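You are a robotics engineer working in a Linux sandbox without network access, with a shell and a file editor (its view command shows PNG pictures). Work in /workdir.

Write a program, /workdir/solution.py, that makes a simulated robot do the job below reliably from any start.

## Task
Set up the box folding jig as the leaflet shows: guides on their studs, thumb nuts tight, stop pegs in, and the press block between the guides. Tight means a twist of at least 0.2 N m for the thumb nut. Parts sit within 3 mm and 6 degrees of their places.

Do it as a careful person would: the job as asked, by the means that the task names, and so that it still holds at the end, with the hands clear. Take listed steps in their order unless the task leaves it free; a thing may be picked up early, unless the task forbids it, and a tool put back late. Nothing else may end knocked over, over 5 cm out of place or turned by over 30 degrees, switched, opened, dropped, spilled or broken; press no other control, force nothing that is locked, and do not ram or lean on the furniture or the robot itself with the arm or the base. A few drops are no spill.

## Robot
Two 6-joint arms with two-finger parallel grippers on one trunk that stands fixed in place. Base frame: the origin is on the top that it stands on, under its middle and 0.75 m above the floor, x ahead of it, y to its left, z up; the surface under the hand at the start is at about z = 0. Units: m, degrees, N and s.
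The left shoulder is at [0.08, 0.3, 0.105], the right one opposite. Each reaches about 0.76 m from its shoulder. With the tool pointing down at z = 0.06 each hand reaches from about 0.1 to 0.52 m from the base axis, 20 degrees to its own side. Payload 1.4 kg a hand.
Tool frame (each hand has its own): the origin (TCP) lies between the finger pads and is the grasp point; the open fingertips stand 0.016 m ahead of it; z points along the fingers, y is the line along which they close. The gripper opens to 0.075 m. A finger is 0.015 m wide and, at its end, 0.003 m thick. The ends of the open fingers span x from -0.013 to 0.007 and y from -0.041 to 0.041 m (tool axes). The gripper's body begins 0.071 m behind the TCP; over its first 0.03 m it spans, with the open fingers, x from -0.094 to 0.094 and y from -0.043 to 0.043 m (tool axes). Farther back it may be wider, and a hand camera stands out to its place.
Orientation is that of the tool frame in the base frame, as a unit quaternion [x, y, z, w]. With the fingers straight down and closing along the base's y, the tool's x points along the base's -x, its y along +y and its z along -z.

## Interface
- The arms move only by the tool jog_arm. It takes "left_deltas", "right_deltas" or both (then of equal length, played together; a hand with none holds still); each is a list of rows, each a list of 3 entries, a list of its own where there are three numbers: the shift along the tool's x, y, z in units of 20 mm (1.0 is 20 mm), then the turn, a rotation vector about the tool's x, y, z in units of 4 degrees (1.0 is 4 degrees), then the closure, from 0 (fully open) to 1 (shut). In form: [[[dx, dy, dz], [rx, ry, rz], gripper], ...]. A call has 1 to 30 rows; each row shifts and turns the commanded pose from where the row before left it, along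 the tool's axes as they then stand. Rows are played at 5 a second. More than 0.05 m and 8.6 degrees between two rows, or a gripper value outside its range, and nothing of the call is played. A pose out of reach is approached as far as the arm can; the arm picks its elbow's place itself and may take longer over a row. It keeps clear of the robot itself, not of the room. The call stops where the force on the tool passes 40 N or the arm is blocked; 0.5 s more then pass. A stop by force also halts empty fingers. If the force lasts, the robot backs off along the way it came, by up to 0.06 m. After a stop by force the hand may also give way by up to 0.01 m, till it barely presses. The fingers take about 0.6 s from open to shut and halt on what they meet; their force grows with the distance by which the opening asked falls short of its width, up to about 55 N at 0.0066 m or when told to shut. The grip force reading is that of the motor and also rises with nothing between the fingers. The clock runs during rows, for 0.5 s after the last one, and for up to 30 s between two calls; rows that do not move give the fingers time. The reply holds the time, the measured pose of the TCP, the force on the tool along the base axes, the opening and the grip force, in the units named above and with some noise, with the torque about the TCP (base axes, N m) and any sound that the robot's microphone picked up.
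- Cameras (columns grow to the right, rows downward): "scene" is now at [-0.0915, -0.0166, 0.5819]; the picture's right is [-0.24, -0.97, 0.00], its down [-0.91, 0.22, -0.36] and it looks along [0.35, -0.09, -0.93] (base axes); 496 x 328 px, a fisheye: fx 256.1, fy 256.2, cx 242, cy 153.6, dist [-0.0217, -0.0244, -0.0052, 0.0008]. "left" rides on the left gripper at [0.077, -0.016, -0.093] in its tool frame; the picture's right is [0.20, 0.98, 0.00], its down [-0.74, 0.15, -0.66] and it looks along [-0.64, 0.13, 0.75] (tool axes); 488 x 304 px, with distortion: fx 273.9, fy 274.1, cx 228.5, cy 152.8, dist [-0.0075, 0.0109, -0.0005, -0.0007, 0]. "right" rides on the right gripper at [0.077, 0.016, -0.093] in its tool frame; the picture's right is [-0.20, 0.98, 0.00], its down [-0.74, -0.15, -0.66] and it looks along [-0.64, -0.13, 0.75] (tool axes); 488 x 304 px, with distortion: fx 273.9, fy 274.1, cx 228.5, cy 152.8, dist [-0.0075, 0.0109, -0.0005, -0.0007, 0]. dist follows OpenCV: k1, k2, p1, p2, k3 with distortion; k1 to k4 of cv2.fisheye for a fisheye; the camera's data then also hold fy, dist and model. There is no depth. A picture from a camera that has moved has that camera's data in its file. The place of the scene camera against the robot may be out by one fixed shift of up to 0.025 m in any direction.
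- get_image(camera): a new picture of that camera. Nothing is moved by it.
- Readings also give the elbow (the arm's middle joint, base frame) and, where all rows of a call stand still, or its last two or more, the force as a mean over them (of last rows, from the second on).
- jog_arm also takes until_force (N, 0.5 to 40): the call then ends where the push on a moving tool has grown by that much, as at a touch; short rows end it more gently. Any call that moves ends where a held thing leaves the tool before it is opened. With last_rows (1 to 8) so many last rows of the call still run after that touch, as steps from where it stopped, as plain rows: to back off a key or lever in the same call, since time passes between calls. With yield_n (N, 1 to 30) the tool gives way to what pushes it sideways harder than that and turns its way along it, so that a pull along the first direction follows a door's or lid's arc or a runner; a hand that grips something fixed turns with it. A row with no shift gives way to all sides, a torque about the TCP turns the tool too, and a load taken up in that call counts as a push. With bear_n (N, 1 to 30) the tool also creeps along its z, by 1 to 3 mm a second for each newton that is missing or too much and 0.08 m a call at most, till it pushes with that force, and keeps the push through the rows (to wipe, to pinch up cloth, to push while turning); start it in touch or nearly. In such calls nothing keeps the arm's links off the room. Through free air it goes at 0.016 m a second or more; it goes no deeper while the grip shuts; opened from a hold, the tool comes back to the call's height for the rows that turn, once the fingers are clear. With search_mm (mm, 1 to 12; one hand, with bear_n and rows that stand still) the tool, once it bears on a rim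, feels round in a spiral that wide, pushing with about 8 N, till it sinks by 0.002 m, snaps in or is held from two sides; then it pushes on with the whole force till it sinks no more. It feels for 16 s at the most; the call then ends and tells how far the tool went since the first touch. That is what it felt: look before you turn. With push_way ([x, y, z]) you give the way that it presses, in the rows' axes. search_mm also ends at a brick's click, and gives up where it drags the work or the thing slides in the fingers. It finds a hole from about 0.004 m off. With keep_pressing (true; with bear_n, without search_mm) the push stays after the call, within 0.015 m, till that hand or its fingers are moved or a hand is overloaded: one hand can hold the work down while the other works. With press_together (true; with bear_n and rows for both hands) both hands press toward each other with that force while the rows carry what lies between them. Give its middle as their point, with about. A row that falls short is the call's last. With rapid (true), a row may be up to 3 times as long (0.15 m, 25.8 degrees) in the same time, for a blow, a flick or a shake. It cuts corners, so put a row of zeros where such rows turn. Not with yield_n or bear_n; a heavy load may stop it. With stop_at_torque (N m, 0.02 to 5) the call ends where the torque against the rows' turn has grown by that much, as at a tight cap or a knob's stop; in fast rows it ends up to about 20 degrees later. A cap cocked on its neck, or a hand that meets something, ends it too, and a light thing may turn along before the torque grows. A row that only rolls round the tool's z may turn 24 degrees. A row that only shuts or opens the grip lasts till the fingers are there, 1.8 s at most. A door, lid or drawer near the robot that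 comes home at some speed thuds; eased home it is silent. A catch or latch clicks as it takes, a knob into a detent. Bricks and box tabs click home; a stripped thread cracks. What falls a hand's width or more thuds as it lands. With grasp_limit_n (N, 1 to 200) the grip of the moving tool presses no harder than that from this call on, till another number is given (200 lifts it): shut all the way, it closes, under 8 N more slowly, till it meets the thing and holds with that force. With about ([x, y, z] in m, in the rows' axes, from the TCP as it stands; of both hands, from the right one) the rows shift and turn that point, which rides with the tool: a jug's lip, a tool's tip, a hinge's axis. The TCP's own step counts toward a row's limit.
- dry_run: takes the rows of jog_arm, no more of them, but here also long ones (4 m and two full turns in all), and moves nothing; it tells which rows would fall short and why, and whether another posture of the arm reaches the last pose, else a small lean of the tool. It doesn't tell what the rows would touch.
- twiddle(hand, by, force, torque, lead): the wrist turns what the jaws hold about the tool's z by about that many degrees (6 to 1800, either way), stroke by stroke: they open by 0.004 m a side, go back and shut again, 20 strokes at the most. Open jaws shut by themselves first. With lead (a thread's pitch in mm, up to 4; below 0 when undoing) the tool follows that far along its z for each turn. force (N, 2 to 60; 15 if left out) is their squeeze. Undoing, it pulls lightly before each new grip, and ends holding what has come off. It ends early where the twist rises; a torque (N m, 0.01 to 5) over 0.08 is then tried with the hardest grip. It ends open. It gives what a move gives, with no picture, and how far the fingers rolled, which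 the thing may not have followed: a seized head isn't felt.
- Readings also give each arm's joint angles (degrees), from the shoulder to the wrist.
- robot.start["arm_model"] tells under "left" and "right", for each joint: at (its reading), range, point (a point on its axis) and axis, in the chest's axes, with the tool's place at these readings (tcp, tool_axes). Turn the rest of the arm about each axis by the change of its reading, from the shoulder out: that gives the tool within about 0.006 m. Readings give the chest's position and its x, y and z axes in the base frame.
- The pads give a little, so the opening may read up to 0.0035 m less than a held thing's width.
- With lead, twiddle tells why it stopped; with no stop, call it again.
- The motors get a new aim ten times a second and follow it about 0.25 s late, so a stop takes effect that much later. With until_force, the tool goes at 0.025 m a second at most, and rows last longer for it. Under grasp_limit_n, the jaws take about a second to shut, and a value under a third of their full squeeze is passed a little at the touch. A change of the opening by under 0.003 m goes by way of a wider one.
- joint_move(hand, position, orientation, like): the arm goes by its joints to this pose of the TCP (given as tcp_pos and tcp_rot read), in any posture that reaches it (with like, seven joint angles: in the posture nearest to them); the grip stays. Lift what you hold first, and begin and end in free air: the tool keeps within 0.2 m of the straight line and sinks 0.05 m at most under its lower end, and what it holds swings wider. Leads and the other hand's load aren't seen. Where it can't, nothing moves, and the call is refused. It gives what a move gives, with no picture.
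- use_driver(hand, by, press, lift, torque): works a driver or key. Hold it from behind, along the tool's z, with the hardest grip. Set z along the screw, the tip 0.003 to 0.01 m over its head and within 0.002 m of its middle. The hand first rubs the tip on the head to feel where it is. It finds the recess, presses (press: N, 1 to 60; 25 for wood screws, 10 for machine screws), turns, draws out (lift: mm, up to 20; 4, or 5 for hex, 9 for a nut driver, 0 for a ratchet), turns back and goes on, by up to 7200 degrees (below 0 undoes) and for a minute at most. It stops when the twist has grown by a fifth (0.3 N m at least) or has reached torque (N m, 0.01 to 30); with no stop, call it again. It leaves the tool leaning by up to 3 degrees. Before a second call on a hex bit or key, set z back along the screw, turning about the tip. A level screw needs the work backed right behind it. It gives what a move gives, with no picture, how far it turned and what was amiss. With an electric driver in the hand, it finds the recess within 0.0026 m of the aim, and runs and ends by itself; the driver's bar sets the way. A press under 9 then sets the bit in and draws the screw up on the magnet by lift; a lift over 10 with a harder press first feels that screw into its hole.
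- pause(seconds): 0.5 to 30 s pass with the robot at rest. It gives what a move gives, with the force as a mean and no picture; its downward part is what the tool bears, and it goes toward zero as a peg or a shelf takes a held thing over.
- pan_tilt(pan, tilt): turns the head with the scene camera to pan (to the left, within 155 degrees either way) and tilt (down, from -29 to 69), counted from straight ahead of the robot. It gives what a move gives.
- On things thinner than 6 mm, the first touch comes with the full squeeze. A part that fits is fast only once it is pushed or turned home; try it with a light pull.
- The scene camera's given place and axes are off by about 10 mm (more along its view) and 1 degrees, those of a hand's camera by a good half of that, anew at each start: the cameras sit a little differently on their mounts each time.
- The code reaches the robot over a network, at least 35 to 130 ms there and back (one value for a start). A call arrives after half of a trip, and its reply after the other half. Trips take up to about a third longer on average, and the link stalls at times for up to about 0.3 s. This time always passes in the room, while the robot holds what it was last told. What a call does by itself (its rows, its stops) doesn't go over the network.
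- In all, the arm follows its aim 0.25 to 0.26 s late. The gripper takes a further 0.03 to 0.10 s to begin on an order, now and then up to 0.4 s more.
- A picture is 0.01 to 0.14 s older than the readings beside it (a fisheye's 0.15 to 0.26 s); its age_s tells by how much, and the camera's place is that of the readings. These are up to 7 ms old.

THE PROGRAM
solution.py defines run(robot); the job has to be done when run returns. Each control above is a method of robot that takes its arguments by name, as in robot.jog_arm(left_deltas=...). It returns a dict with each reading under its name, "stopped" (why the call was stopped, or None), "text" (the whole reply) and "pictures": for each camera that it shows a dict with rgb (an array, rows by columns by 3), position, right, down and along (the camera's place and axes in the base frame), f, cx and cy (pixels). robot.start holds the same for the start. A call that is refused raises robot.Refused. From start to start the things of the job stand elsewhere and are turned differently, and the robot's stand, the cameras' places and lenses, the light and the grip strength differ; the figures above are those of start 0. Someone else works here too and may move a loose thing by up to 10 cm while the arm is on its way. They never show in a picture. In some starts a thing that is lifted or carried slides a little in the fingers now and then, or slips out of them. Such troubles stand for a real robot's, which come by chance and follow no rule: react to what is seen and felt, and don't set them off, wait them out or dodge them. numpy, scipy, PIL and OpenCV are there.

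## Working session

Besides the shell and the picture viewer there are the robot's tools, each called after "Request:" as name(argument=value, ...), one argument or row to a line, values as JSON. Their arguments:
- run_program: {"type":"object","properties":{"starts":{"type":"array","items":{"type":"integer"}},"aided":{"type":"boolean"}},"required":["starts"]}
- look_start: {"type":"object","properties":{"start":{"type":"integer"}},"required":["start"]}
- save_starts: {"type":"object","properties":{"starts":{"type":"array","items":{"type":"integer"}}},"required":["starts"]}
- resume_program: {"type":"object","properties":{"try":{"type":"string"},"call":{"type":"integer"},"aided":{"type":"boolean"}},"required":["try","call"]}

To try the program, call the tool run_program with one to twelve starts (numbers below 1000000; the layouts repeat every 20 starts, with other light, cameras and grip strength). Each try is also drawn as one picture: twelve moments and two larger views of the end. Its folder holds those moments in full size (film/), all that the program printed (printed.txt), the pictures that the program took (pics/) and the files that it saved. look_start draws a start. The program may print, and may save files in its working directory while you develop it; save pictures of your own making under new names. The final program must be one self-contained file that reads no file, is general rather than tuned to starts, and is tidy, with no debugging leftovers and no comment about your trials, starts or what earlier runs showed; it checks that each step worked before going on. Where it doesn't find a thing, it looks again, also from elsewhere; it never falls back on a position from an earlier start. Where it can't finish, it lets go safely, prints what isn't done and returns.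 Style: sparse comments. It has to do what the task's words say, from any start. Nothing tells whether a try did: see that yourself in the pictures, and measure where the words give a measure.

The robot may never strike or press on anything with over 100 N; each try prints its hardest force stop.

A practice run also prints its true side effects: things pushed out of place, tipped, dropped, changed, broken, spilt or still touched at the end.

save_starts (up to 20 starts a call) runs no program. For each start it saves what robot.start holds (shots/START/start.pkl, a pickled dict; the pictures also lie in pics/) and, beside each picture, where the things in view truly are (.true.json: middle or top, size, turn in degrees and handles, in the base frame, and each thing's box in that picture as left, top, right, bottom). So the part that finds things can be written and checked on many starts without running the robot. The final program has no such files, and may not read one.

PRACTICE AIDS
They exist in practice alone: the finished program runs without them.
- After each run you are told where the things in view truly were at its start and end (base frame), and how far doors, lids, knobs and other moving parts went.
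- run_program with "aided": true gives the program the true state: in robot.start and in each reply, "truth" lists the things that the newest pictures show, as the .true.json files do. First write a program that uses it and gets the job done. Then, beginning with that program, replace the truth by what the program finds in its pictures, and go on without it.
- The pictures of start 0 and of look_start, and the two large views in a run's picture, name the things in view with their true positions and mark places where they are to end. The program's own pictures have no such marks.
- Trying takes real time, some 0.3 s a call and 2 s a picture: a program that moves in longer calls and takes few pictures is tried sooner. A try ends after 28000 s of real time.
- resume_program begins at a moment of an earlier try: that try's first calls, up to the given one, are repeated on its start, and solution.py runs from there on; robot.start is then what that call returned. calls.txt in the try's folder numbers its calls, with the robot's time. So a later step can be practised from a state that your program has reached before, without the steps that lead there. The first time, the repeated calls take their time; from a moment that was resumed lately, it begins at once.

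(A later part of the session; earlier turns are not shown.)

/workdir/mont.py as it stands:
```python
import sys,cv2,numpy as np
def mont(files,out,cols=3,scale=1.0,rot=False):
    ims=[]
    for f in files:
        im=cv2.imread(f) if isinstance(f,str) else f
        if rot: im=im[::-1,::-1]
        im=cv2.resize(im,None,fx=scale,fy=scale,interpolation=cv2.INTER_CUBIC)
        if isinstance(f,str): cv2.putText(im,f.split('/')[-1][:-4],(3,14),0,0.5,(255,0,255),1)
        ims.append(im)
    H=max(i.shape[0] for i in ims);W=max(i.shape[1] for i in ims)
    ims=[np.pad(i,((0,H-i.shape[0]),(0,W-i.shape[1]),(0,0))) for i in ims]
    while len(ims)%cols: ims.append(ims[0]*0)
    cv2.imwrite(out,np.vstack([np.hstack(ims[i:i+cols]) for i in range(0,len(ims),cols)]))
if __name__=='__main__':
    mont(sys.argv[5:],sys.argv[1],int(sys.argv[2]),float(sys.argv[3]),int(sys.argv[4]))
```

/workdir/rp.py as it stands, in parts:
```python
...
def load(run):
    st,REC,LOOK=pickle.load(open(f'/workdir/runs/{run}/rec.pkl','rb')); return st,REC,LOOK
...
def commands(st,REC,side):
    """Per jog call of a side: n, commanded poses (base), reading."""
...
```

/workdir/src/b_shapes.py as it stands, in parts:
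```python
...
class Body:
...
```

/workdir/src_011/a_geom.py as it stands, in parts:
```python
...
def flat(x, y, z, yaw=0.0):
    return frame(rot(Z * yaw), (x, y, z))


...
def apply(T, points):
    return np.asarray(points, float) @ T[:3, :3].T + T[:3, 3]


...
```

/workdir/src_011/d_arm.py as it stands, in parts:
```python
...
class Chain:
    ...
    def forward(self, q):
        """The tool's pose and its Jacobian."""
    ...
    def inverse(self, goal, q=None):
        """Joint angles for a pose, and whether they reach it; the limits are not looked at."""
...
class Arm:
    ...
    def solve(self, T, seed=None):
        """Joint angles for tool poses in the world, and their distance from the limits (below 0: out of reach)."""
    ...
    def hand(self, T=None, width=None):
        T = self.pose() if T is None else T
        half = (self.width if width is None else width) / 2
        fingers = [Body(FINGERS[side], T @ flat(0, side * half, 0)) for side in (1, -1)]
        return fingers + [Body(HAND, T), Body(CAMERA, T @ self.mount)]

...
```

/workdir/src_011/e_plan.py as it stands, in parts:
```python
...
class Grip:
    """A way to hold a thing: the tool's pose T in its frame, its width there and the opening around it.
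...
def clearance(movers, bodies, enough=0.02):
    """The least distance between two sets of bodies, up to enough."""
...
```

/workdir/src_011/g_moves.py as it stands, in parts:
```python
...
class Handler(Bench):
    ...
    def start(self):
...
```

```bash
cd /workdir; cat > a_.py <<'E'
from harness import *
d=pickle.load(open('/workdir/shots/7/start.pkl','rb'))
G=[Body(p.shape,p.T,p.name) for p in PLACES[:4]]
OB=G+[BOARD,PLATE,LEAFLET,PINS]
for P in ((0.365,0.005),(0.365,0.055),(0.375,-0.005)):
  arm=Arm(None,'left',d,flat(-P[0],-P[1],0))
  point=np.array([0.1145,0,0.028])
  for t in (0,5,10,14,17,20,26,32):
    g=Grip(0,8,t,25.5,39)
    out=point-apply(arm.base,arm.chain.points[0])
    yaws=np.arctan2(out[1],out[0])+np.arange(120,-121,-10)*DEG
    poses=np.array([flat(*point,y)@g.T for y in yaws]); q,room=arm.solve(flat(0,0,0.006)@poses)
    cl=[clearance(arm.hand(T,g.opening),OB,0.004)>0.0023 for T in poses]
    print(P,t,' '.join(('%2d/%2d'%tuple(np.degrees(qq[2:4]))+(' ' if c else '*')) if r>0 else '   -  ' for qq,r,c in zip(q,room,cl)))
E
export OMP_NUM_THREADS=1 OPENBLAS_NUM_THREADS=1; python a_.py 2>&1 | cut -c1-200
```

```text
(0.365, 0.005) 0    -      -      -      -      -      -      -      -      -      -      -      -      -      -      -      -      -      -      -      -      -      -      -      -      -  
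(0.365, 0.005) 5    -      -      -      -      -      -      -      -      -      -      -      -      -      -      -      -      -      -      -      -      -      -      -      -      -  
(0.365, 0.005) 10    -      -      -      -      -      -      -      -      -      -      -      -      -      -      -      -      -      -      -      -      -      -      -      -      -  
(0.365, 0.005) 14    -      -      -      -      -      -      -      -      -   19/83  23/80  25/78  25/78  25/78  23/80  19/83     -      -      -      -      -      -      -      -      -  
(0.365, 0.005) 17    -      -      -      -      -      -      -   29/79  34/75  37/71  40/69  41/68  41/67  41/68  40/69  37/71  34/75  29/79     -      -      -      -      -      -      -  
(0.365, 0.005) 20    -      -      -      -      -      -   31/79  39/73  44/68  47/64  50/61  51/60  51/59  51/60  50/61  47/64  44/68  39/73  31/79     -      -      -      -      -      -  
(0.365, 0.005) 26    -      -      -      -      -   32/81  44/71  52/63  57/57  61/52  64/49  66/47  66/46  66/47  64/49  61/52  57/57  52/63  44/71  32/81     -      -      -      -      -  
(0.365, 0.005) 32    -      -      -      -      -   40/75  53/64  61/55  68/47  72/42  76/38  77/35  78/35  77/35* 76/38* 72/42* 68/47  61/55  53/64  40/75     -      -      -      -      -  
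(0.365, 0.055) 0 54/78  49/80  44/82     -      -      -      -      -      -      -      -      -      -      -      -      -      -      -      -      -      -      -   44/82* 49/80* 54/78*
(0.365, 0.055) 5    -   44/84  41/85     -      -      -      -      -      -      -      -      -      -      -      -      -      -      -      -      -      -      -   41/85* 44/84*    -  
(0.365, 0.055) 10    -      -      -      -   37/84  37/83  37/81  37/80  37/78  37/77  37/77  37/76  37/76  37/76  37/77  37/77  37/78  37/80  37/81  37/83  37/84     -      -      -      -  
(0.365, 0.055) 14    -      -      -      -   40/83  42/79  45/76  47/73  48/70  49/68  50/67  51/66  51/66  51/66  50/67  49/68  48/70  47/73  45/76  42/79  40/83     -      -      -      -  
(0.365, 0.055) 17    -      -      -      -   41/82  46/77  49/72  52/69  55/65  56/63  58/61  59/60  59/59  59/60  58/61  56/63  55/65  52/69  49/72  46/77  41/82     -      -      -      -  
(0.365, 0.055) 20    -      -      -      -   43/81  49/75  53/69  57/65  60/61  63/57  64/55  65/54  66/53  65/54  64/55  63/57  60/61  57/65  53/69  48/75  43/81     -      -      -      -  
(0.365, 0.055) 26    -      -      -      -   45/80  54/71  60/64  66/57  70/52  73/47  76/44  77/43  77/42  77/43  76/44  73/47  70/52  66/57  60/64  54/71  45/80     -      -      -      -  
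(0.365, 0.055) 32    -      -      -      -   47/79* 58/68* 66/58  73/50  79/43  83/38  85/34  87/32  88/31  87/32* 85/34* 83/38* 79/43* 73/50  66/58  58/68  47/79     -      -      -      -  
(0.375, -0.005) 0    -      -      -      -      -      -      -      -      -      -      -      -      -      -      -      -      -      -      -      -      -      -      -      -      -  
(0.375, -0.005) 5    -      -      -      -      -      -      -      -      -      -      -      -      -      -      -      -      -      -      -      -      -      -      -      -      -  
(0.375, -0.005) 10    -      -      -      -      -      -      -      -      -      -      -      -      -      -      -      -      -      -      -      -      -      -      -      -      -  
(0.375, -0.005) 14    -      -      -      -      -      -      -      -      -      -      -      -      -      -      -      -      -      -      -      -      -      -      -      -      -  
(0.375, -0.005) 17    -      -      -      -      -      -      -      -      -      -   20/79  24/76  25/75  24/76  20/79     -      -      -      -      -      -      -      -      -      -  
(0.375, -0.005) 20    -      -      -      -      -      -      -      -   29/74  35/70  39/66  41/65  41/64  41/65  39/66  35/70  29/74     -      -      -      -      -      -      -      -  
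(0.375, -0.005) 26    -      -      -      -      -      -   30/77  42/67  49/61  54/55  57/52  59/50  59/49  59/50  57/52  54/55  49/61  42/67  30/77     -      -      -      -      -      -  
(0.375, -0.005) 32    -      -      -      -      -   22/84  43/68  54/58  61/50  66/44  70/40  72/38  73/37* 72/38* 70/40* 66/44* 61/50  54/58  43/68  22/84     -      -      -      -      -  
```

```bash
cd /workdir; for s in 7 5 3; do awk '/plan press block/{f=1} f{print}' runs/011_start$s/log.txt | cut -c1-190; done; python - <<'E'
from rp import *
for s in (7,5,3):
    st,REC,LOOK=load('011_start%d'%s)
    for n,(name,k,o) in enumerate(REC,1):
        if n>len(REC)-12 and o.get('truth'):
            P=np.array([x['centre'] for x in st['truth'] if x['name']=='jig plate'][0])*[1,1,0]
            print(s,n,[(x['name'][:5],np.round((np.array(x['centre'])-P)*1000).tolist(),x['yaw'],x['tilt']) for x in o['truth'] if 'block' in x['name'] or 'plate' in x['name']])
E
```

```text
[386 807s r1970] plan press block 1.91 right press block [ 0.  0. 20.] 1.86
[388 811s r1975]   look right [ 0.01 -0.04  0.21  0.04  0.03  0.07] board 38/111 block 137/152
[390 813s r1979]   look right [-0.02 -0.31  0.46 -0.05 -0.03 -0.01] board 39/77 block 198/219
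[390 813s r1979] at part [ 0.89  0.08 -0.67  0.13 -0.1   0.44] True
[391 815s r1984] width 0.0328 rose 0.01327
[393 819s r1991]   look right [ 0.28  0.24  0.09  0.01 -0.03  0.03] board 0/34 block 192/211 nut 23/24
[396 822s r1997]   look right [ 0.51  0.16  0.12 -0.01 -0.02  0.06] board 0/32 block 184/210 nut 19/20
[396 822s r1997] hover [ 0.51 -1.51 45.35 -0.59  0.07 -0.19] miss [-0.45  1.61] grip [ 0.03  0.17  0.23 -0.05 -0.19 -0.41]
[396 822s r1997] MISS [-0.45  1.61]
[397 825s r2000] sunk press block [-0.22 -3.8  36.8  -1.79  0.76 -0.19] [-0.8 -0.8 -0.8]
[398 827s r2007] seat [-2.03  2.26 -0.39  0.42  0.17 -0.3 ] [4.4 4.4 3.4]
[400 830s r2012]   look right [ 0.99  0.1  -0.16 -0.05  0.03 -0.04] board 0/31 blue 38/46 yellow 53/60 yellow 42/42 block 138/158
[400 830s r2012] put press block True [ 1.    0.57 -0.96  0.17  0.07 -0.16]
[400 830s r2012] SNAP press block
[401 834s r2016] END real 2016 cpu 42
[366 794s r1907] plan press block 1.949 right press block [ 0.  0. 20.] 1.86
[368 797s r1910]   look right [-0.02 -0.67  0.37 -0.07  0.11  0.04] board 39/113 block 124/136
[371 801s r1913]   look right [-0.   -0.44  0.24  0.01  0.    0.  ] board 41/92 block 156/189
[371 801s r1913] at part [ 1.01  1.07 -1.41  0.06  0.08 -0.05] True
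[372 803s r1915] width 0.0326 rose 0.01822
[374 807s r1920]   look right [ 0.13  0.    0.07 -0.02 -0.02  0.02] board 0/41 block 167/183
[377 811s r1924]   look right [-0.32 -0.59 -0.5  -0.14  0.01  0.05] board 0/33 yellow 24/24 yellow 23/23 block 151/182 nut 30/32
[377 811s r1924] hover [-2.25 -3.85 36.56 -2.22  0.75  0.16] miss [1.93 3.14] grip [-0.14  0.19  0.29  0.1  -0.16 -0.06]
[377 811s r1924] trim [1.93 3.14]
[378 812s r1926] trim [2.92 1.52]
[379 814s r1927] trim [2.14 1.78]
[381 816s r1929]   look right [ 0.52 -0.45  0.36 -0.04 -0.09 -0.02] board 0/33 blue 5/6? yellow 22/22 yellow 21/21 block 161/180 nut 30/31
[381 816s r1929] hover [-1.36 -3.15 38.23 -1.78  0.28  0.22] miss [1.11 2.62] grip [ 0.19  0.08 -0.01 -0.11 -0.19  0.05]
[381 816s r1929] trim [1.11 2.62]
[382 817s r1931] trim [0.23 2.54]
[383 819s r1932] trim [2.24 1.  ]
[385 820s r1935]   look right [-0.01 -0.03  0.09 -0.03 -0.    0.01] board 0/33 yellow 22/22 yellow 20/21 block 162/177 nut 27/28
[385 820s r1935] hover [-0.38 -2.39 38.75 -1.47  0.3   0.18] miss [0.16 1.91] grip [ 0.05  0.03  0.02 -0.18 -0.18  0.09]
[385 820s r1935] MISS [0.16 1.91]
[386 822s r1936] sunk press block [-0.59 -3.14 33.2  -2.16  0.65  0.1 ] [-2.  -4.5 -3.1]
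[387 825s r1941] seat [-1.51  0.2   0.07  0.22  0.26 -0.37] [2.  5.3 3.4]
[389 827s r1946]   look right [ 0.17 -0.2   0.4  -0.09 -0.06 -0.02] board 0/32 blue 42/43 yellow 47/48 yellow 33/34 block 111/130 nut 22/22
[389 827s r1946] put press block True [-1.54 -0.07 -0.81 -0.03  0.32 -0.24]
[389 827s r1946] SNAP press block
[390 832s r1953] END real 1953 cpu 47
[379 817s r1860] plan press block 1.461 right press block [ 0.  0. 20.] 1.19
[381 820s r1863]   look right [-0.   -0.34  0.29 -0.03  0.13  0.05] board 37/111 block 117/140
[383 822s r1866]   look right [-0.01 -0.25  0.38  0.    0.05  0.04] board 36/82 block 180/207
[383 822s r1866] at part [ 1.26  0.77 -0.76 -0.07  0.22  0.12] True
[384 825s r1871] width 0.0328 rose 0.01888
[386 828s r1877]   look right [ 0.26  0.79 -0.16  0.11 -0.02  0.03] board 0/38 block 175/198 nut 21/21
[389 832s r1883]   look right [ 1.   -0.53 -0.16  0.06 -0.03 -0.07] board 0/36 yellow 24/25 yellow 23/23 block 177/199 nut 25/25
[389 832s r1884] hover [ 2.09 -1.33 40.7  -0.69  0.14 -0.1 ] miss [-2.19  1.06] grip [ 0.11  0.04  0.13  0.24 -0.29 -0.19]
[389 832s r1884] MISS [-2.19  1.06]
[390 834s r1886] sunk press block [ 2.19 -2.16 30.92 -1.62  0.76 -0.22] [-2.5 -6.  -3.5]
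[391 836s r1891] seat [-2.52 -0.19  0.34  0.03 -0.08 -0.23] [2.3 5.9 2.2]
[393 839s r1897]   look right [ 0.48  0.3   0.64 -0.04  0.05 -0.12] board 0/30 blue 44/46 yellow 55/59 yellow 41/41 block 127/145
[393 839s r1897] put press block True [-0.53 -1.54 -1.23  0.14  0.14 -0.14]
[393 839s r1897] SNAP press block
[394 844s r1902] END real 1902 cpu 46
7 390 [('woode', [70.0, -260.0, 41.0], -90.0, 0), ('jig p', [0.0, 0.0, 25.0], -90.0, 0)]
7 391 [('woode', [64.0, -262.0, 54.0], -90.0, 2), ('jig p', [0.0, 0.0, 25.0], -90.0, 0)]
7 392 [('woode', [-8.0, 2.0, 106.0], -89.0, 1), ('jig p', [0.0, 0.0, 25.0], -90.0, 0)]
7 393 [('woode', [-8.0, 2.0, 106.0], -89.0, 1), ('jig p', [0.0, 0.0, 25.0], -90.0, 0)]
7 394 [('woode', [-2.0, -2.0, 98.0], -90.0, 1), ('jig p', [0.0, 0.0, 25.0], -90.0, 0)]
7 395 [('woode', [0.0, -1.0, 99.0], -90.0, 1), ('jig p', [0.0, 0.0, 25.0], -90.0, 0)]
7 396 [('woode', [0.0, -1.0, 99.0], -90.0, 1), ('jig p', [0.0, 0.0, 25.0], -90.0, 0)]
7 397 [('woode', [-1.0, -2.0, 90.0], -90.0, 2), ('jig p', [0.0, 0.0, 25.0], -90.0, 0)]
7 398 [('woode', [-1.0, 0.0, 53.0], -90.0, 0), ('jig p', [0.0, 0.0, 25.0], -90.0, 0)]
7 399 [('woode', [-1.0, 0.0, 53.0], -90.0, 0), ('jig p', [0.0, 0.0, 25.0], -90.0, 0)]
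7 400 [('woode', [-1.0, 0.0, 53.0], -90.0, 0), ('jig p', [0.0, 0.0, 25.0], -90.0, 0)]
7 401 [('woode', [-1.0, 0.0, 53.0], -90.0, 0), ('jig p', [0.0, 0.0, 25.0], -90.0, 0)]
5 379 [('woode', [-2.0, -2.0, 92.0], -90.0, 2), ('jig p', [0.0, 0.0, 25.0], -90.0, 0)]
5 380 [('woode', [-2.0, -2.0, 92.0], -90.0, 2), ('jig p', [0.0, 0.0, 25.0], -90.0, 0)]
5 381 [('woode', [-2.0, -2.0, 92.0], -90.0, 2), ('jig p', [0.0, 0.0, 25.0], -90.0, 0)]
5 382 [('woode', [-2.0, -2.0, 92.0], -90.0, 2), ('jig p', [0.0, 0.0, 25.0], -90.0, 0)]
5 383 [('woode', [-3.0, -1.0, 92.0], -90.0, 2), ('jig p', [0.0, 0.0, 25.0], -90.0, 0)]
5 384 [('woode', [-2.0, -1.0, 92.0], -90.0, 2), ('jig p', [0.0, 0.0, 25.0], -90.0, 0)]
5 385 [('woode', [-2.0, -1.0, 92.0], -90.0, 2), ('jig p', [0.0, 0.0, 25.0], -90.0, 0)]
5 386 [('woode', [-2.0, -2.0, 87.0], -90.0, 2), ('jig p', [0.0, 0.0, 25.0], -90.0, 0)]
5 387 [('woode', [-3.0, 0.0, 53.0], -90.0, 0), ('jig p', [0.0, 0.0, 25.0], -90.0, 0)]
5 388 [('woode', [-3.0, 0.0, 53.0], -90.0, 0), ('jig p', [0.0, 0.0, 25.0], -90.0, 0)]
5 389 [('woode', [-3.0, 0.0, 53.0], -90.0, 0), ('jig p', [0.0, 0.0, 25.0], -90.0, 0)]
5 390 [('woode', [-3.0, 0.0, 53.0], -90.0, 0), ('jig p', [0.0, 0.0, 25.0], -90.0, 0)]
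3 383 [('woode', [70.0, -260.0, 41.0], -90.0, 0), ('jig p', [0.0, 0.0, 25.0], -90.0, 0)]
3 384 [('woode', [68.0, -262.0, 59.0], -90.0, 1), ('jig p', [0.0, 0.0, 25.0], -90.0, 0)]
3 385 [('woode', [-3.0, 4.0, 111.0], -89.0, 0), ('jig p', [0.0, 0.0, 25.0], -90.0, 0)]
3 386 [('woode', [-3.0, 4.0, 111.0], -89.0, 0), ('jig p', [0.0, 0.0, 25.0], -90.0, 0)]
3 387 [('woode', [2.0, -3.0, 93.0], -90.0, 1), ('jig p', [0.0, 0.0, 25.0], -90.0, 0)]
3 388 [('woode', [2.0, -1.0, 94.0], -90.0, 1), ('jig p', [0.0, 0.0, 25.0], -90.0, 0)]
3 389 [('woode', [2.0, -1.0, 94.0], -90.0, 1), ('jig p', [0.0, 0.0, 25.0], -90.0, 0)]
3 390 [('woode', [2.0, -1.0, 85.0], -90.0, 2), ('jig p', [0.0, 0.0, 25.0], -90.0, 0)]
3 391 [('woode', [-2.0, -2.0, 53.0], -90.0, 0), ('jig p', [0.0, 0.0, 25.0], -90.0, 0)]
3 392 [('woode', [-2.0, -2.0, 53.0], -90.0, 0), ('jig p', [0.0, 0.0, 25.0], -90.0, 0)]
3 393 [('woode', [-2.0, -2.0, 53.0], -90.0, 0), ('jig p', [0.0, 0.0, 25.0], -90.0, 0)]
3 394 [('woode', [-2.0, -2.0, 53.0], -90.0, 0), ('jig p', [0.0, 0.0, 25.0], -90.0, 0)]
```

```bash
cd /workdir; for s in 16 5 3; do grep "twist\|sweep" runs/011_start$s/log.txt | awk '{ if ($4=="sweep") printf "\n%s:", $5; else { match($0,/\] \[[^]]*\] 0\.0/); t=substr($0,RSTART+3,RLENGTH-8); n=split(t,a," "); printf " %s",a[n] } }'; echo; done; ls runs/011_start5 | tail -8; python - <<'E'
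from mont import mont
import glob,cv2
f=[]
for s in (7,5,3): f+=sorted(glob.glob('/workdir/runs/011_start%d/v*.jpg'%s))[-4:]
mont([cv2.resize(cv2.imread(x),None,fx=0.66,fy=0.66,interpolation=cv2.INTER_AREA) for x in f],'/tmp/m.png',4)
E
```

```text
left: 0.31 0.46 0.45 0.54 0.61
left:
left: 0.23 0.4 0.54 0.61
right: 0.36 0.47 0.51 0.54 0.61
right: 0.33 0.4 0.49 0.57

left: 0.29 0.35 0.43 0.49 0.53 0.62
left: 0.4 0.49 0.57
right: 0.48 0.57
right: 0.44 0.52 0.6

left: 0.43 0.49 0.54 0.64
left: 0.39 0.46 0.55 0.65
left: 0.34 0.45 0.51 0.59
right: 0.33 0.39 0.39 0.47 0.5 0.55 0.67
v0366.jpg
v0368.jpg
v0371.jpg
v0374.jpg
v0377.jpg
v0381.jpg
v0385.jpg
v0389.jpg
```

View /tmp/m.png

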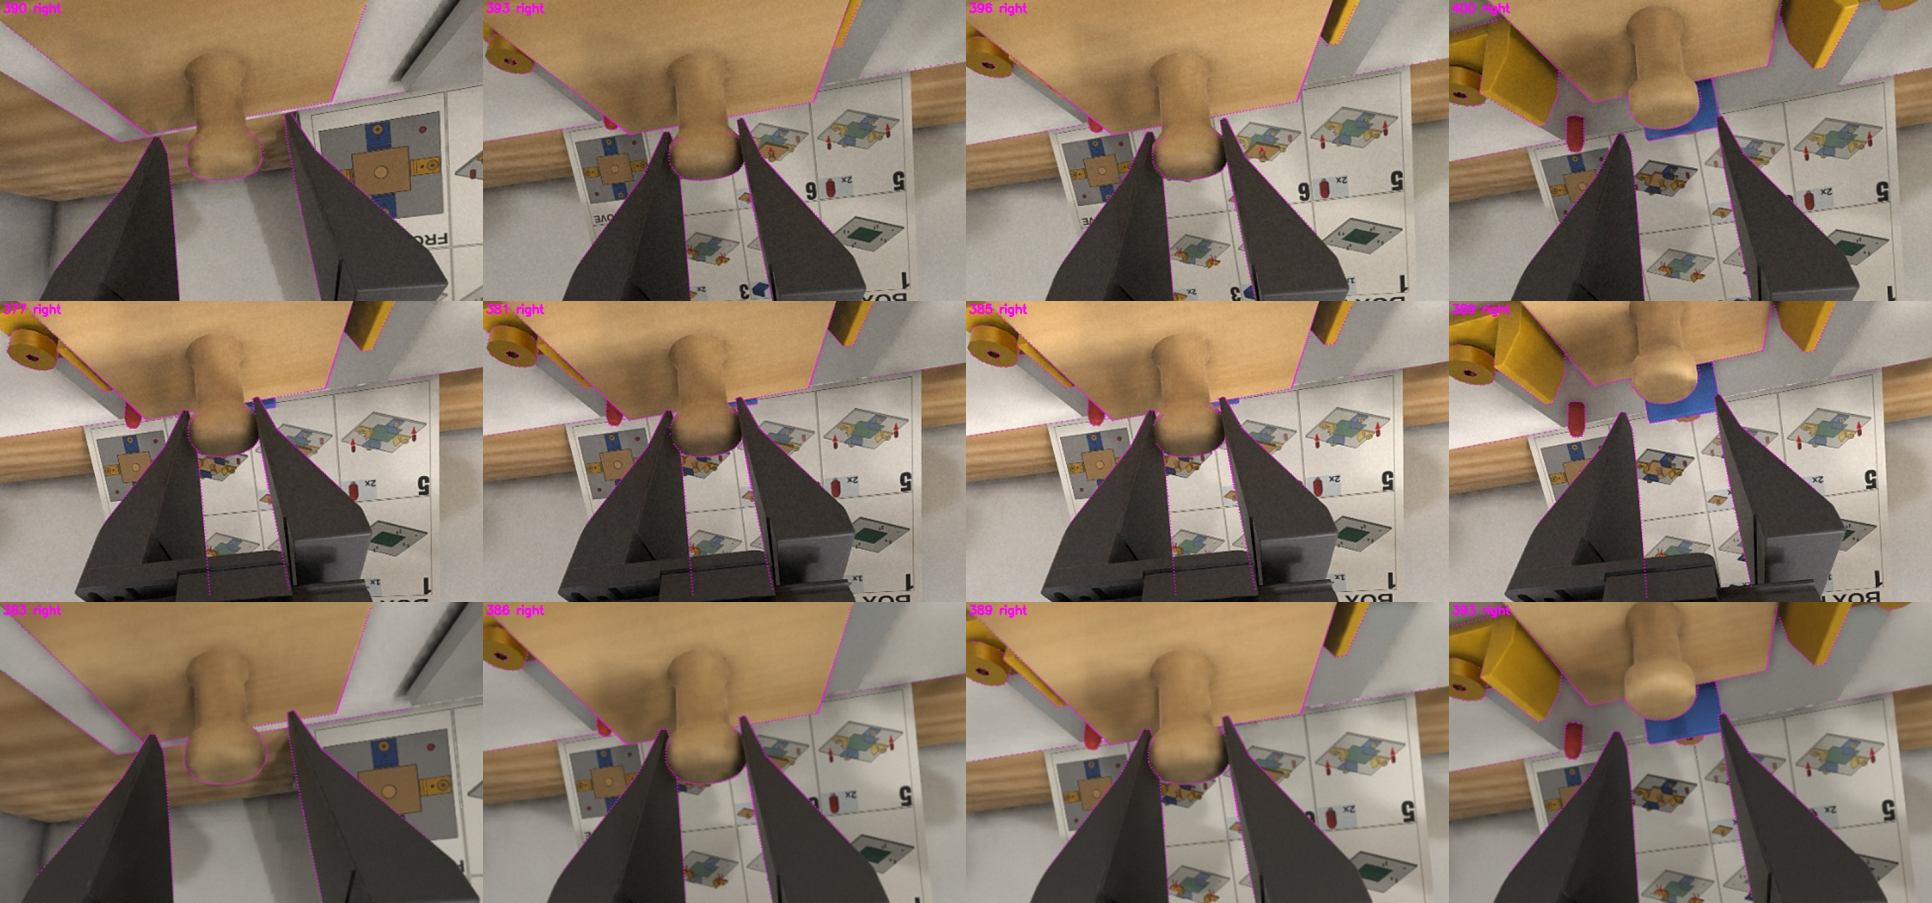

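```bash
cd /workdir; cat > a_.py <<'E'
from rp import *
for s,a,b in ((7,386,400),(5,366,389),(3,379,393)):
    st,REC,LOOK=load('011_start%d'%s)
    chain,out=commands(st,REC,'right')
    for n,Ts,q,o,k in out:
        if not a<n<=b: continue
        qc=chain.inverse(Ts[-1],q)[0]; qd=chain.inverse(Ts[-2],q)[0]
        J=chain.forward(q)[1]
        print(s,n,np.degrees(q).round(0),'q-last',np.degrees(q-qc).round(1),'q-prev',np.degrees(q-qd).round(1),'Jz',J[2,1:4].round(2),o['right_wrist_force'],o['right_width'])
E
export OMP_NUM_THREADS=1 OPENBLAS_NUM_THREADS=1; python a_.py 2>&1 | cut -c1-200
```

```text
7 387 [15. 14. 98. 46. 97. 11.] q-last [ 0.1  0.6 -0.1  0.   0.2 -0.2] q-prev [ 0.6  1.7 -1.   1.7 -1.1 -1.3] Jz [-0.36 -0.3  -0.05] [-1.0, 0.8, 0.4] 0.0605
7 389 [ 15.  15. 103.  40.  98.  12.] q-last [ 0.1  0.3 -0.1  0.   0.2  0.2] q-prev [-0.4 -0.8 -1.1  1.7 -1.  -1. ] Jz [-0.36 -0.29 -0.05] [-0.9, 0.1, -0.7] 0.0605
7 391 [ 15.  15. 100.  45.  98.  12.] q-last [-0.   1.1  0.4  0.7  0.1 -0.1] q-prev [-0.   2.3  1.4 -1.   0.1 -0.1] Jz [-0.36 -0.29 -0.04] [0.8, 0.0, -1.1] 0.0328
7 392 [ 52.  40.  50.  78. 112.  45.] q-last [ 0.4  0.3  1.1  0.1 -0.6 -0.2] q-prev [-0.1 -1.   2.1 -1.5 -1.8 -1.4] Jz [-0.43 -0.27 -0.02] [-2.5, -1.7, -3.0] 0.0328
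7 394 [ 51.  39.  53.  76. 113.  46.] q-last [ 0.   0.6  0.4  0.5 -0.1 -0.1] q-prev [ 0.5  1.9 -0.8  2.1 -1.5 -1.3] Jz [-0.43 -0.27 -0.02] [1.3, 1.0, -1.6] 0.0328
7 395 [ 51.  39.  53.  76. 113.  46.] q-last [-0.   0.6  0.4  0.2  0.2  0.1] q-prev [-0.   2.   1.6  1.8 -1.2 -1.1] Jz [-0.44 -0.27 -0.02] [1.9, 1.9, 0.3] 0.0328
7 397 [ 51.  40.  52.  76. 113.  46.] q-last [ 0.1 -1.1  0.1  0.4  0.2 -0.1] q-prev [ 0.1 -1.1  0.1  0.4  0.2 -0.1] Jz [-0.43 -0.26 -0.02] [-0.8, -0.8, -0.8] 0.0328
7 398 [ 52.  37.  67.  63. 112.  47.] q-last [-0.2  1.8 -1.6  2.4  1.2 -0.7] q-prev [-0.2  1.8 -1.6  2.4  1.2 -0.7] Jz [-0.44 -0.28 -0.02] [4.4, 4.4, 3.4] 0.0328
7 399 [ 51.  37.  60.  69. 112.  47.] q-last [-0.1  0.2  0.6 -0.7  0.2 -0.2] q-prev [-0.1 -1.1  1.8 -2.4  0.2 -0.2] Jz [-0.44 -0.28 -0.03] [-0.3, -0.5, -1.3] 0.0448
5 367 [ 29.   1. 112.  39. 105.  22.] q-last [ 0.1  0.3 -0.2  0.5  0.1 -0.3] q-prev [ 0.5 -1.2  0.7 -1.  -1.3 -1.5] Jz [-0.33 -0.33 -0.08] [0.3, -0.5, -0.7] 0.0596
5 369 [ 29.   2. 117.  33. 106.  23.] q-last [ 0.1  0.  -1.   1.6  0.4  0. ] q-prev [-0.3 -1.4 -1.9  3.1 -1.  -1.2] Jz [-0.33 -0.32 -0.08] [0.7, -0.1, -0.4] 0.0596
5 370 [ 29.   2. 117.  32. 105.  23.] q-last [ 0.1 -0.1 -0.7  1.2 -0.  -0.2] q-prev [ 0.1  1.3 -1.7  2.7  1.3  1. ] Jz [-0.33 -0.32 -0.08] [1.3, 0.8, -0.3] 0.0596
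5 372 [ 29.   1. 113.  38. 105.  23.] q-last [ 0.   0.   0.   1.4 -0.2 -0. ] q-prev [ 0.   1.4  1.1 -0.1 -0.2 -0. ] Jz [-0.33 -0.32 -0.07] [0.8, 0.1, -1.4] 0.0326
5 373 [ 65.  42.  44.  79. 118.  58.] q-last [ 0.5  1.  -1.8  1.7 -0.5 -0.2] q-prev [ 0.1 -0.4 -0.6  0.2 -1.8 -1.4] Jz [-0.46 -0.28 -0.04] [-1.9, -1.3, -2.5] 0.0326
5 375 [ 64.  41.  50.  75. 118.  59.] q-last [ 0.2  1.7 -0.4  1.4 -0.2  0.3] q-prev [ 0.6  2.9 -1.5  2.9 -1.6 -0.9] Jz [-0.46 -0.28 -0.03] [0.6, 0.7, -3.5] 0.0326
5 376 [ 64.  42.  49.  76. 118.  58.] q-last [ 0.3  2.1 -1.4  1.9  0.1 -0. ] q-prev [ 0.7  3.5 -1.4  3.3 -1.3  1.2] Jz [-0.46 -0.28 -0.03] [-1.0, -0.9, -2.9] 0.0326
5 378 [ 65.  42.  48.  76. 118.  58.] q-last [ 0.3  0.4 -0.6  1.4 -0.3 -0. ] q-prev [ 0.3  0.4 -0.6  2.8 -1.6 -0. ] Jz [-0.46 -0.28 -0.04] [-1.5, -2.0, -2.6] 0.0326
5 379 [ 65.  42.  49.  75. 118.  58.] q-last [ 0.1  0.1 -0.1  0.9 -0.4 -0.1] q-prev [ 0.1  0.1 -0.1  2.3 -1.7 -0.1] Jz [-0.46 -0.28 -0.04] [-1.2, -1.5, -2.6] 0.0326
5 380 [ 65.  42.  49.  75. 118.  58.] q-last [ 0.1  0.4 -0.5  1.1 -0.3  0. ] q-prev [ 0.1  0.4 -0.5  2.6 -1.7  0. ] Jz [-0.46 -0.28 -0.04] [-1.1, -1.7, -2.1] 0.0326
5 382 [ 64.  42.  49.  75. 118.  58.] q-last [-0.   0.3 -0.3  1.  -0.2 -0.1] q-prev [-0.   0.3 -0.3  2.4 -0.2 -0.1] Jz [-0.46 -0.28 -0.04] [-0.6, -1.7, -2.3] 0.0326
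5 383 [ 65.  42.  49.  75. 118.  58.] q-last [ 0.2  0.3 -0.4  1.  -0.4 -0. ] q-prev [ 0.2  0.3 -0.4  2.4  1.1 -0. ] Jz [-0.46 -0.28 -0.04] [-2.2, -3.1, -3.1] 0.0326
5 384 [ 64.  42.  49.  75. 118.  58.] q-last [ 0.1  0.5 -0.7  1.2 -0.1 -0. ] q-prev [ 0.1  0.5 -0.7  2.6 -1.5 -0. ] Jz [-0.46 -0.28 -0.04] [-1.3, -2.6, -4.0] 0.0326
5 386 [ 64.  42.  48.  76. 118.  58.] q-last [ 0.1 -0.8 -0.6  0.9 -0.1  0.1] q-prev [ 0.1 -0.8 -0.6  0.9 -0.1  0.1] Jz [-0.46 -0.28 -0.03] [-2.0, -4.5, -3.1] 0.0326
5 387 [ 64.  38.  63.  63. 118.  59.] q-last [ 0.1  1.7 -2.1  3.   1.2 -0.8] q-prev [ 0.1  1.7 -2.1  3.   1.2 -0.8] Jz [-0.46 -0.29 -0.04] [2.0, 5.3, 3.4] 0.0326
5 388 [ 64.  38.  56.  69. 118.  59.] q-last [ 0.1 -0.2 -0.4  0.4 -0.2 -0.2] q-prev [ 0.1 -1.7  0.7 -1.  -0.2 -0.2] Jz [-0.46 -0.29 -0.05] [-0.7, -4.7, -0.9] 0.0448
3 380 [ 28.   3. 106.  45. 102.  24.] q-last [-0.1  0.5 -0.7  0.9 -0.1 -0.2] q-prev [ 0.6  2.  -1.8  2.1 -1.5 -1.2] Jz [-0.34 -0.32 -0.07] [-0.3, -0.8, -0.2] 0.0596
3 382 [ 29.   4. 113.  37. 103.  24.] q-last [-0.1  0.7 -0.7  0.7 -0.   0.1] q-prev [-0.7 -0.8 -1.8  2.  -1.5 -0.9] Jz [-0.33 -0.32 -0.07] [-0.3, 0.5, 0.3] 0.0596
3 384 [ 28.   3. 109.  42. 103.  24.] q-last [-0.1  0.8 -0.1  0.6 -0.1 -0.1] q-prev [-0.1  2.3  1.  -0.7 -0.1 -0.1] Jz [-0.33 -0.32 -0.07] [0.2, 0.3, -2.4] 0.0328
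3 385 [ 64.  45.  35.  83. 113.  59.] q-last [ 0.1  1.4 -1.8  1.1 -0.4 -0.5] q-prev [-0.5 -0.1 -0.6 -0.2 -1.9 -1.5] Jz [-0.47 -0.28 -0.05] [-1.7, -5.0, -4.4] 0.0328
3 387 [ 63.  43.  43.  78. 113.  59.] q-last [-0.3  1.7 -0.6  0.7 -0.1 -0.2] q-prev [ 0.3  3.2 -1.7  2.  -0.1 -1.3] Jz [-0.46 -0.28 -0.04] [0.4, -0.4, -2.6] 0.0328
3 388 [ 63.  43.  43.  78. 113.  59.] q-last [-0.1  1.7 -0.5  0.5  0.  -0.1] q-prev [-0.7  3.3 -1.6  1.8  0.  -1.3] Jz [-0.47 -0.29 -0.04] [-0.5, -1.4, -3.1] 0.0328
3 390 [ 63.  44.  44.  77. 113.  59.] q-last [-0.2 -0.5 -0.1  0.3 -0.2 -0.1] q-prev [-0.2 -0.5 -0.1  0.3 -0.2 -0.1] Jz [-0.47 -0.28 -0.04] [-2.5, -6.0, -3.5] 0.0328
3 391 [ 64.  39.  60.  65. 113.  60.] q-last [-0.4  2.3 -1.7  2.4  0.1 -0.7] q-prev [-0.4  2.3 -1.7  2.4  0.1 -0.7] Jz [-0.46 -0.3  -0.05] [2.3, 5.9, 2.2] 0.0328
3 392 [ 64.  40.  51.  72. 113.  60.] q-last [-0.3  0.6 -1.2  0.6 -0.2 -0.3] q-prev [-0.3 -1.1 -0.1 -0.7 -0.2 -0.3] Jz [-0.47 -0.3  -0.05] [0.5, 2.6, 1.0] 0.0447
```

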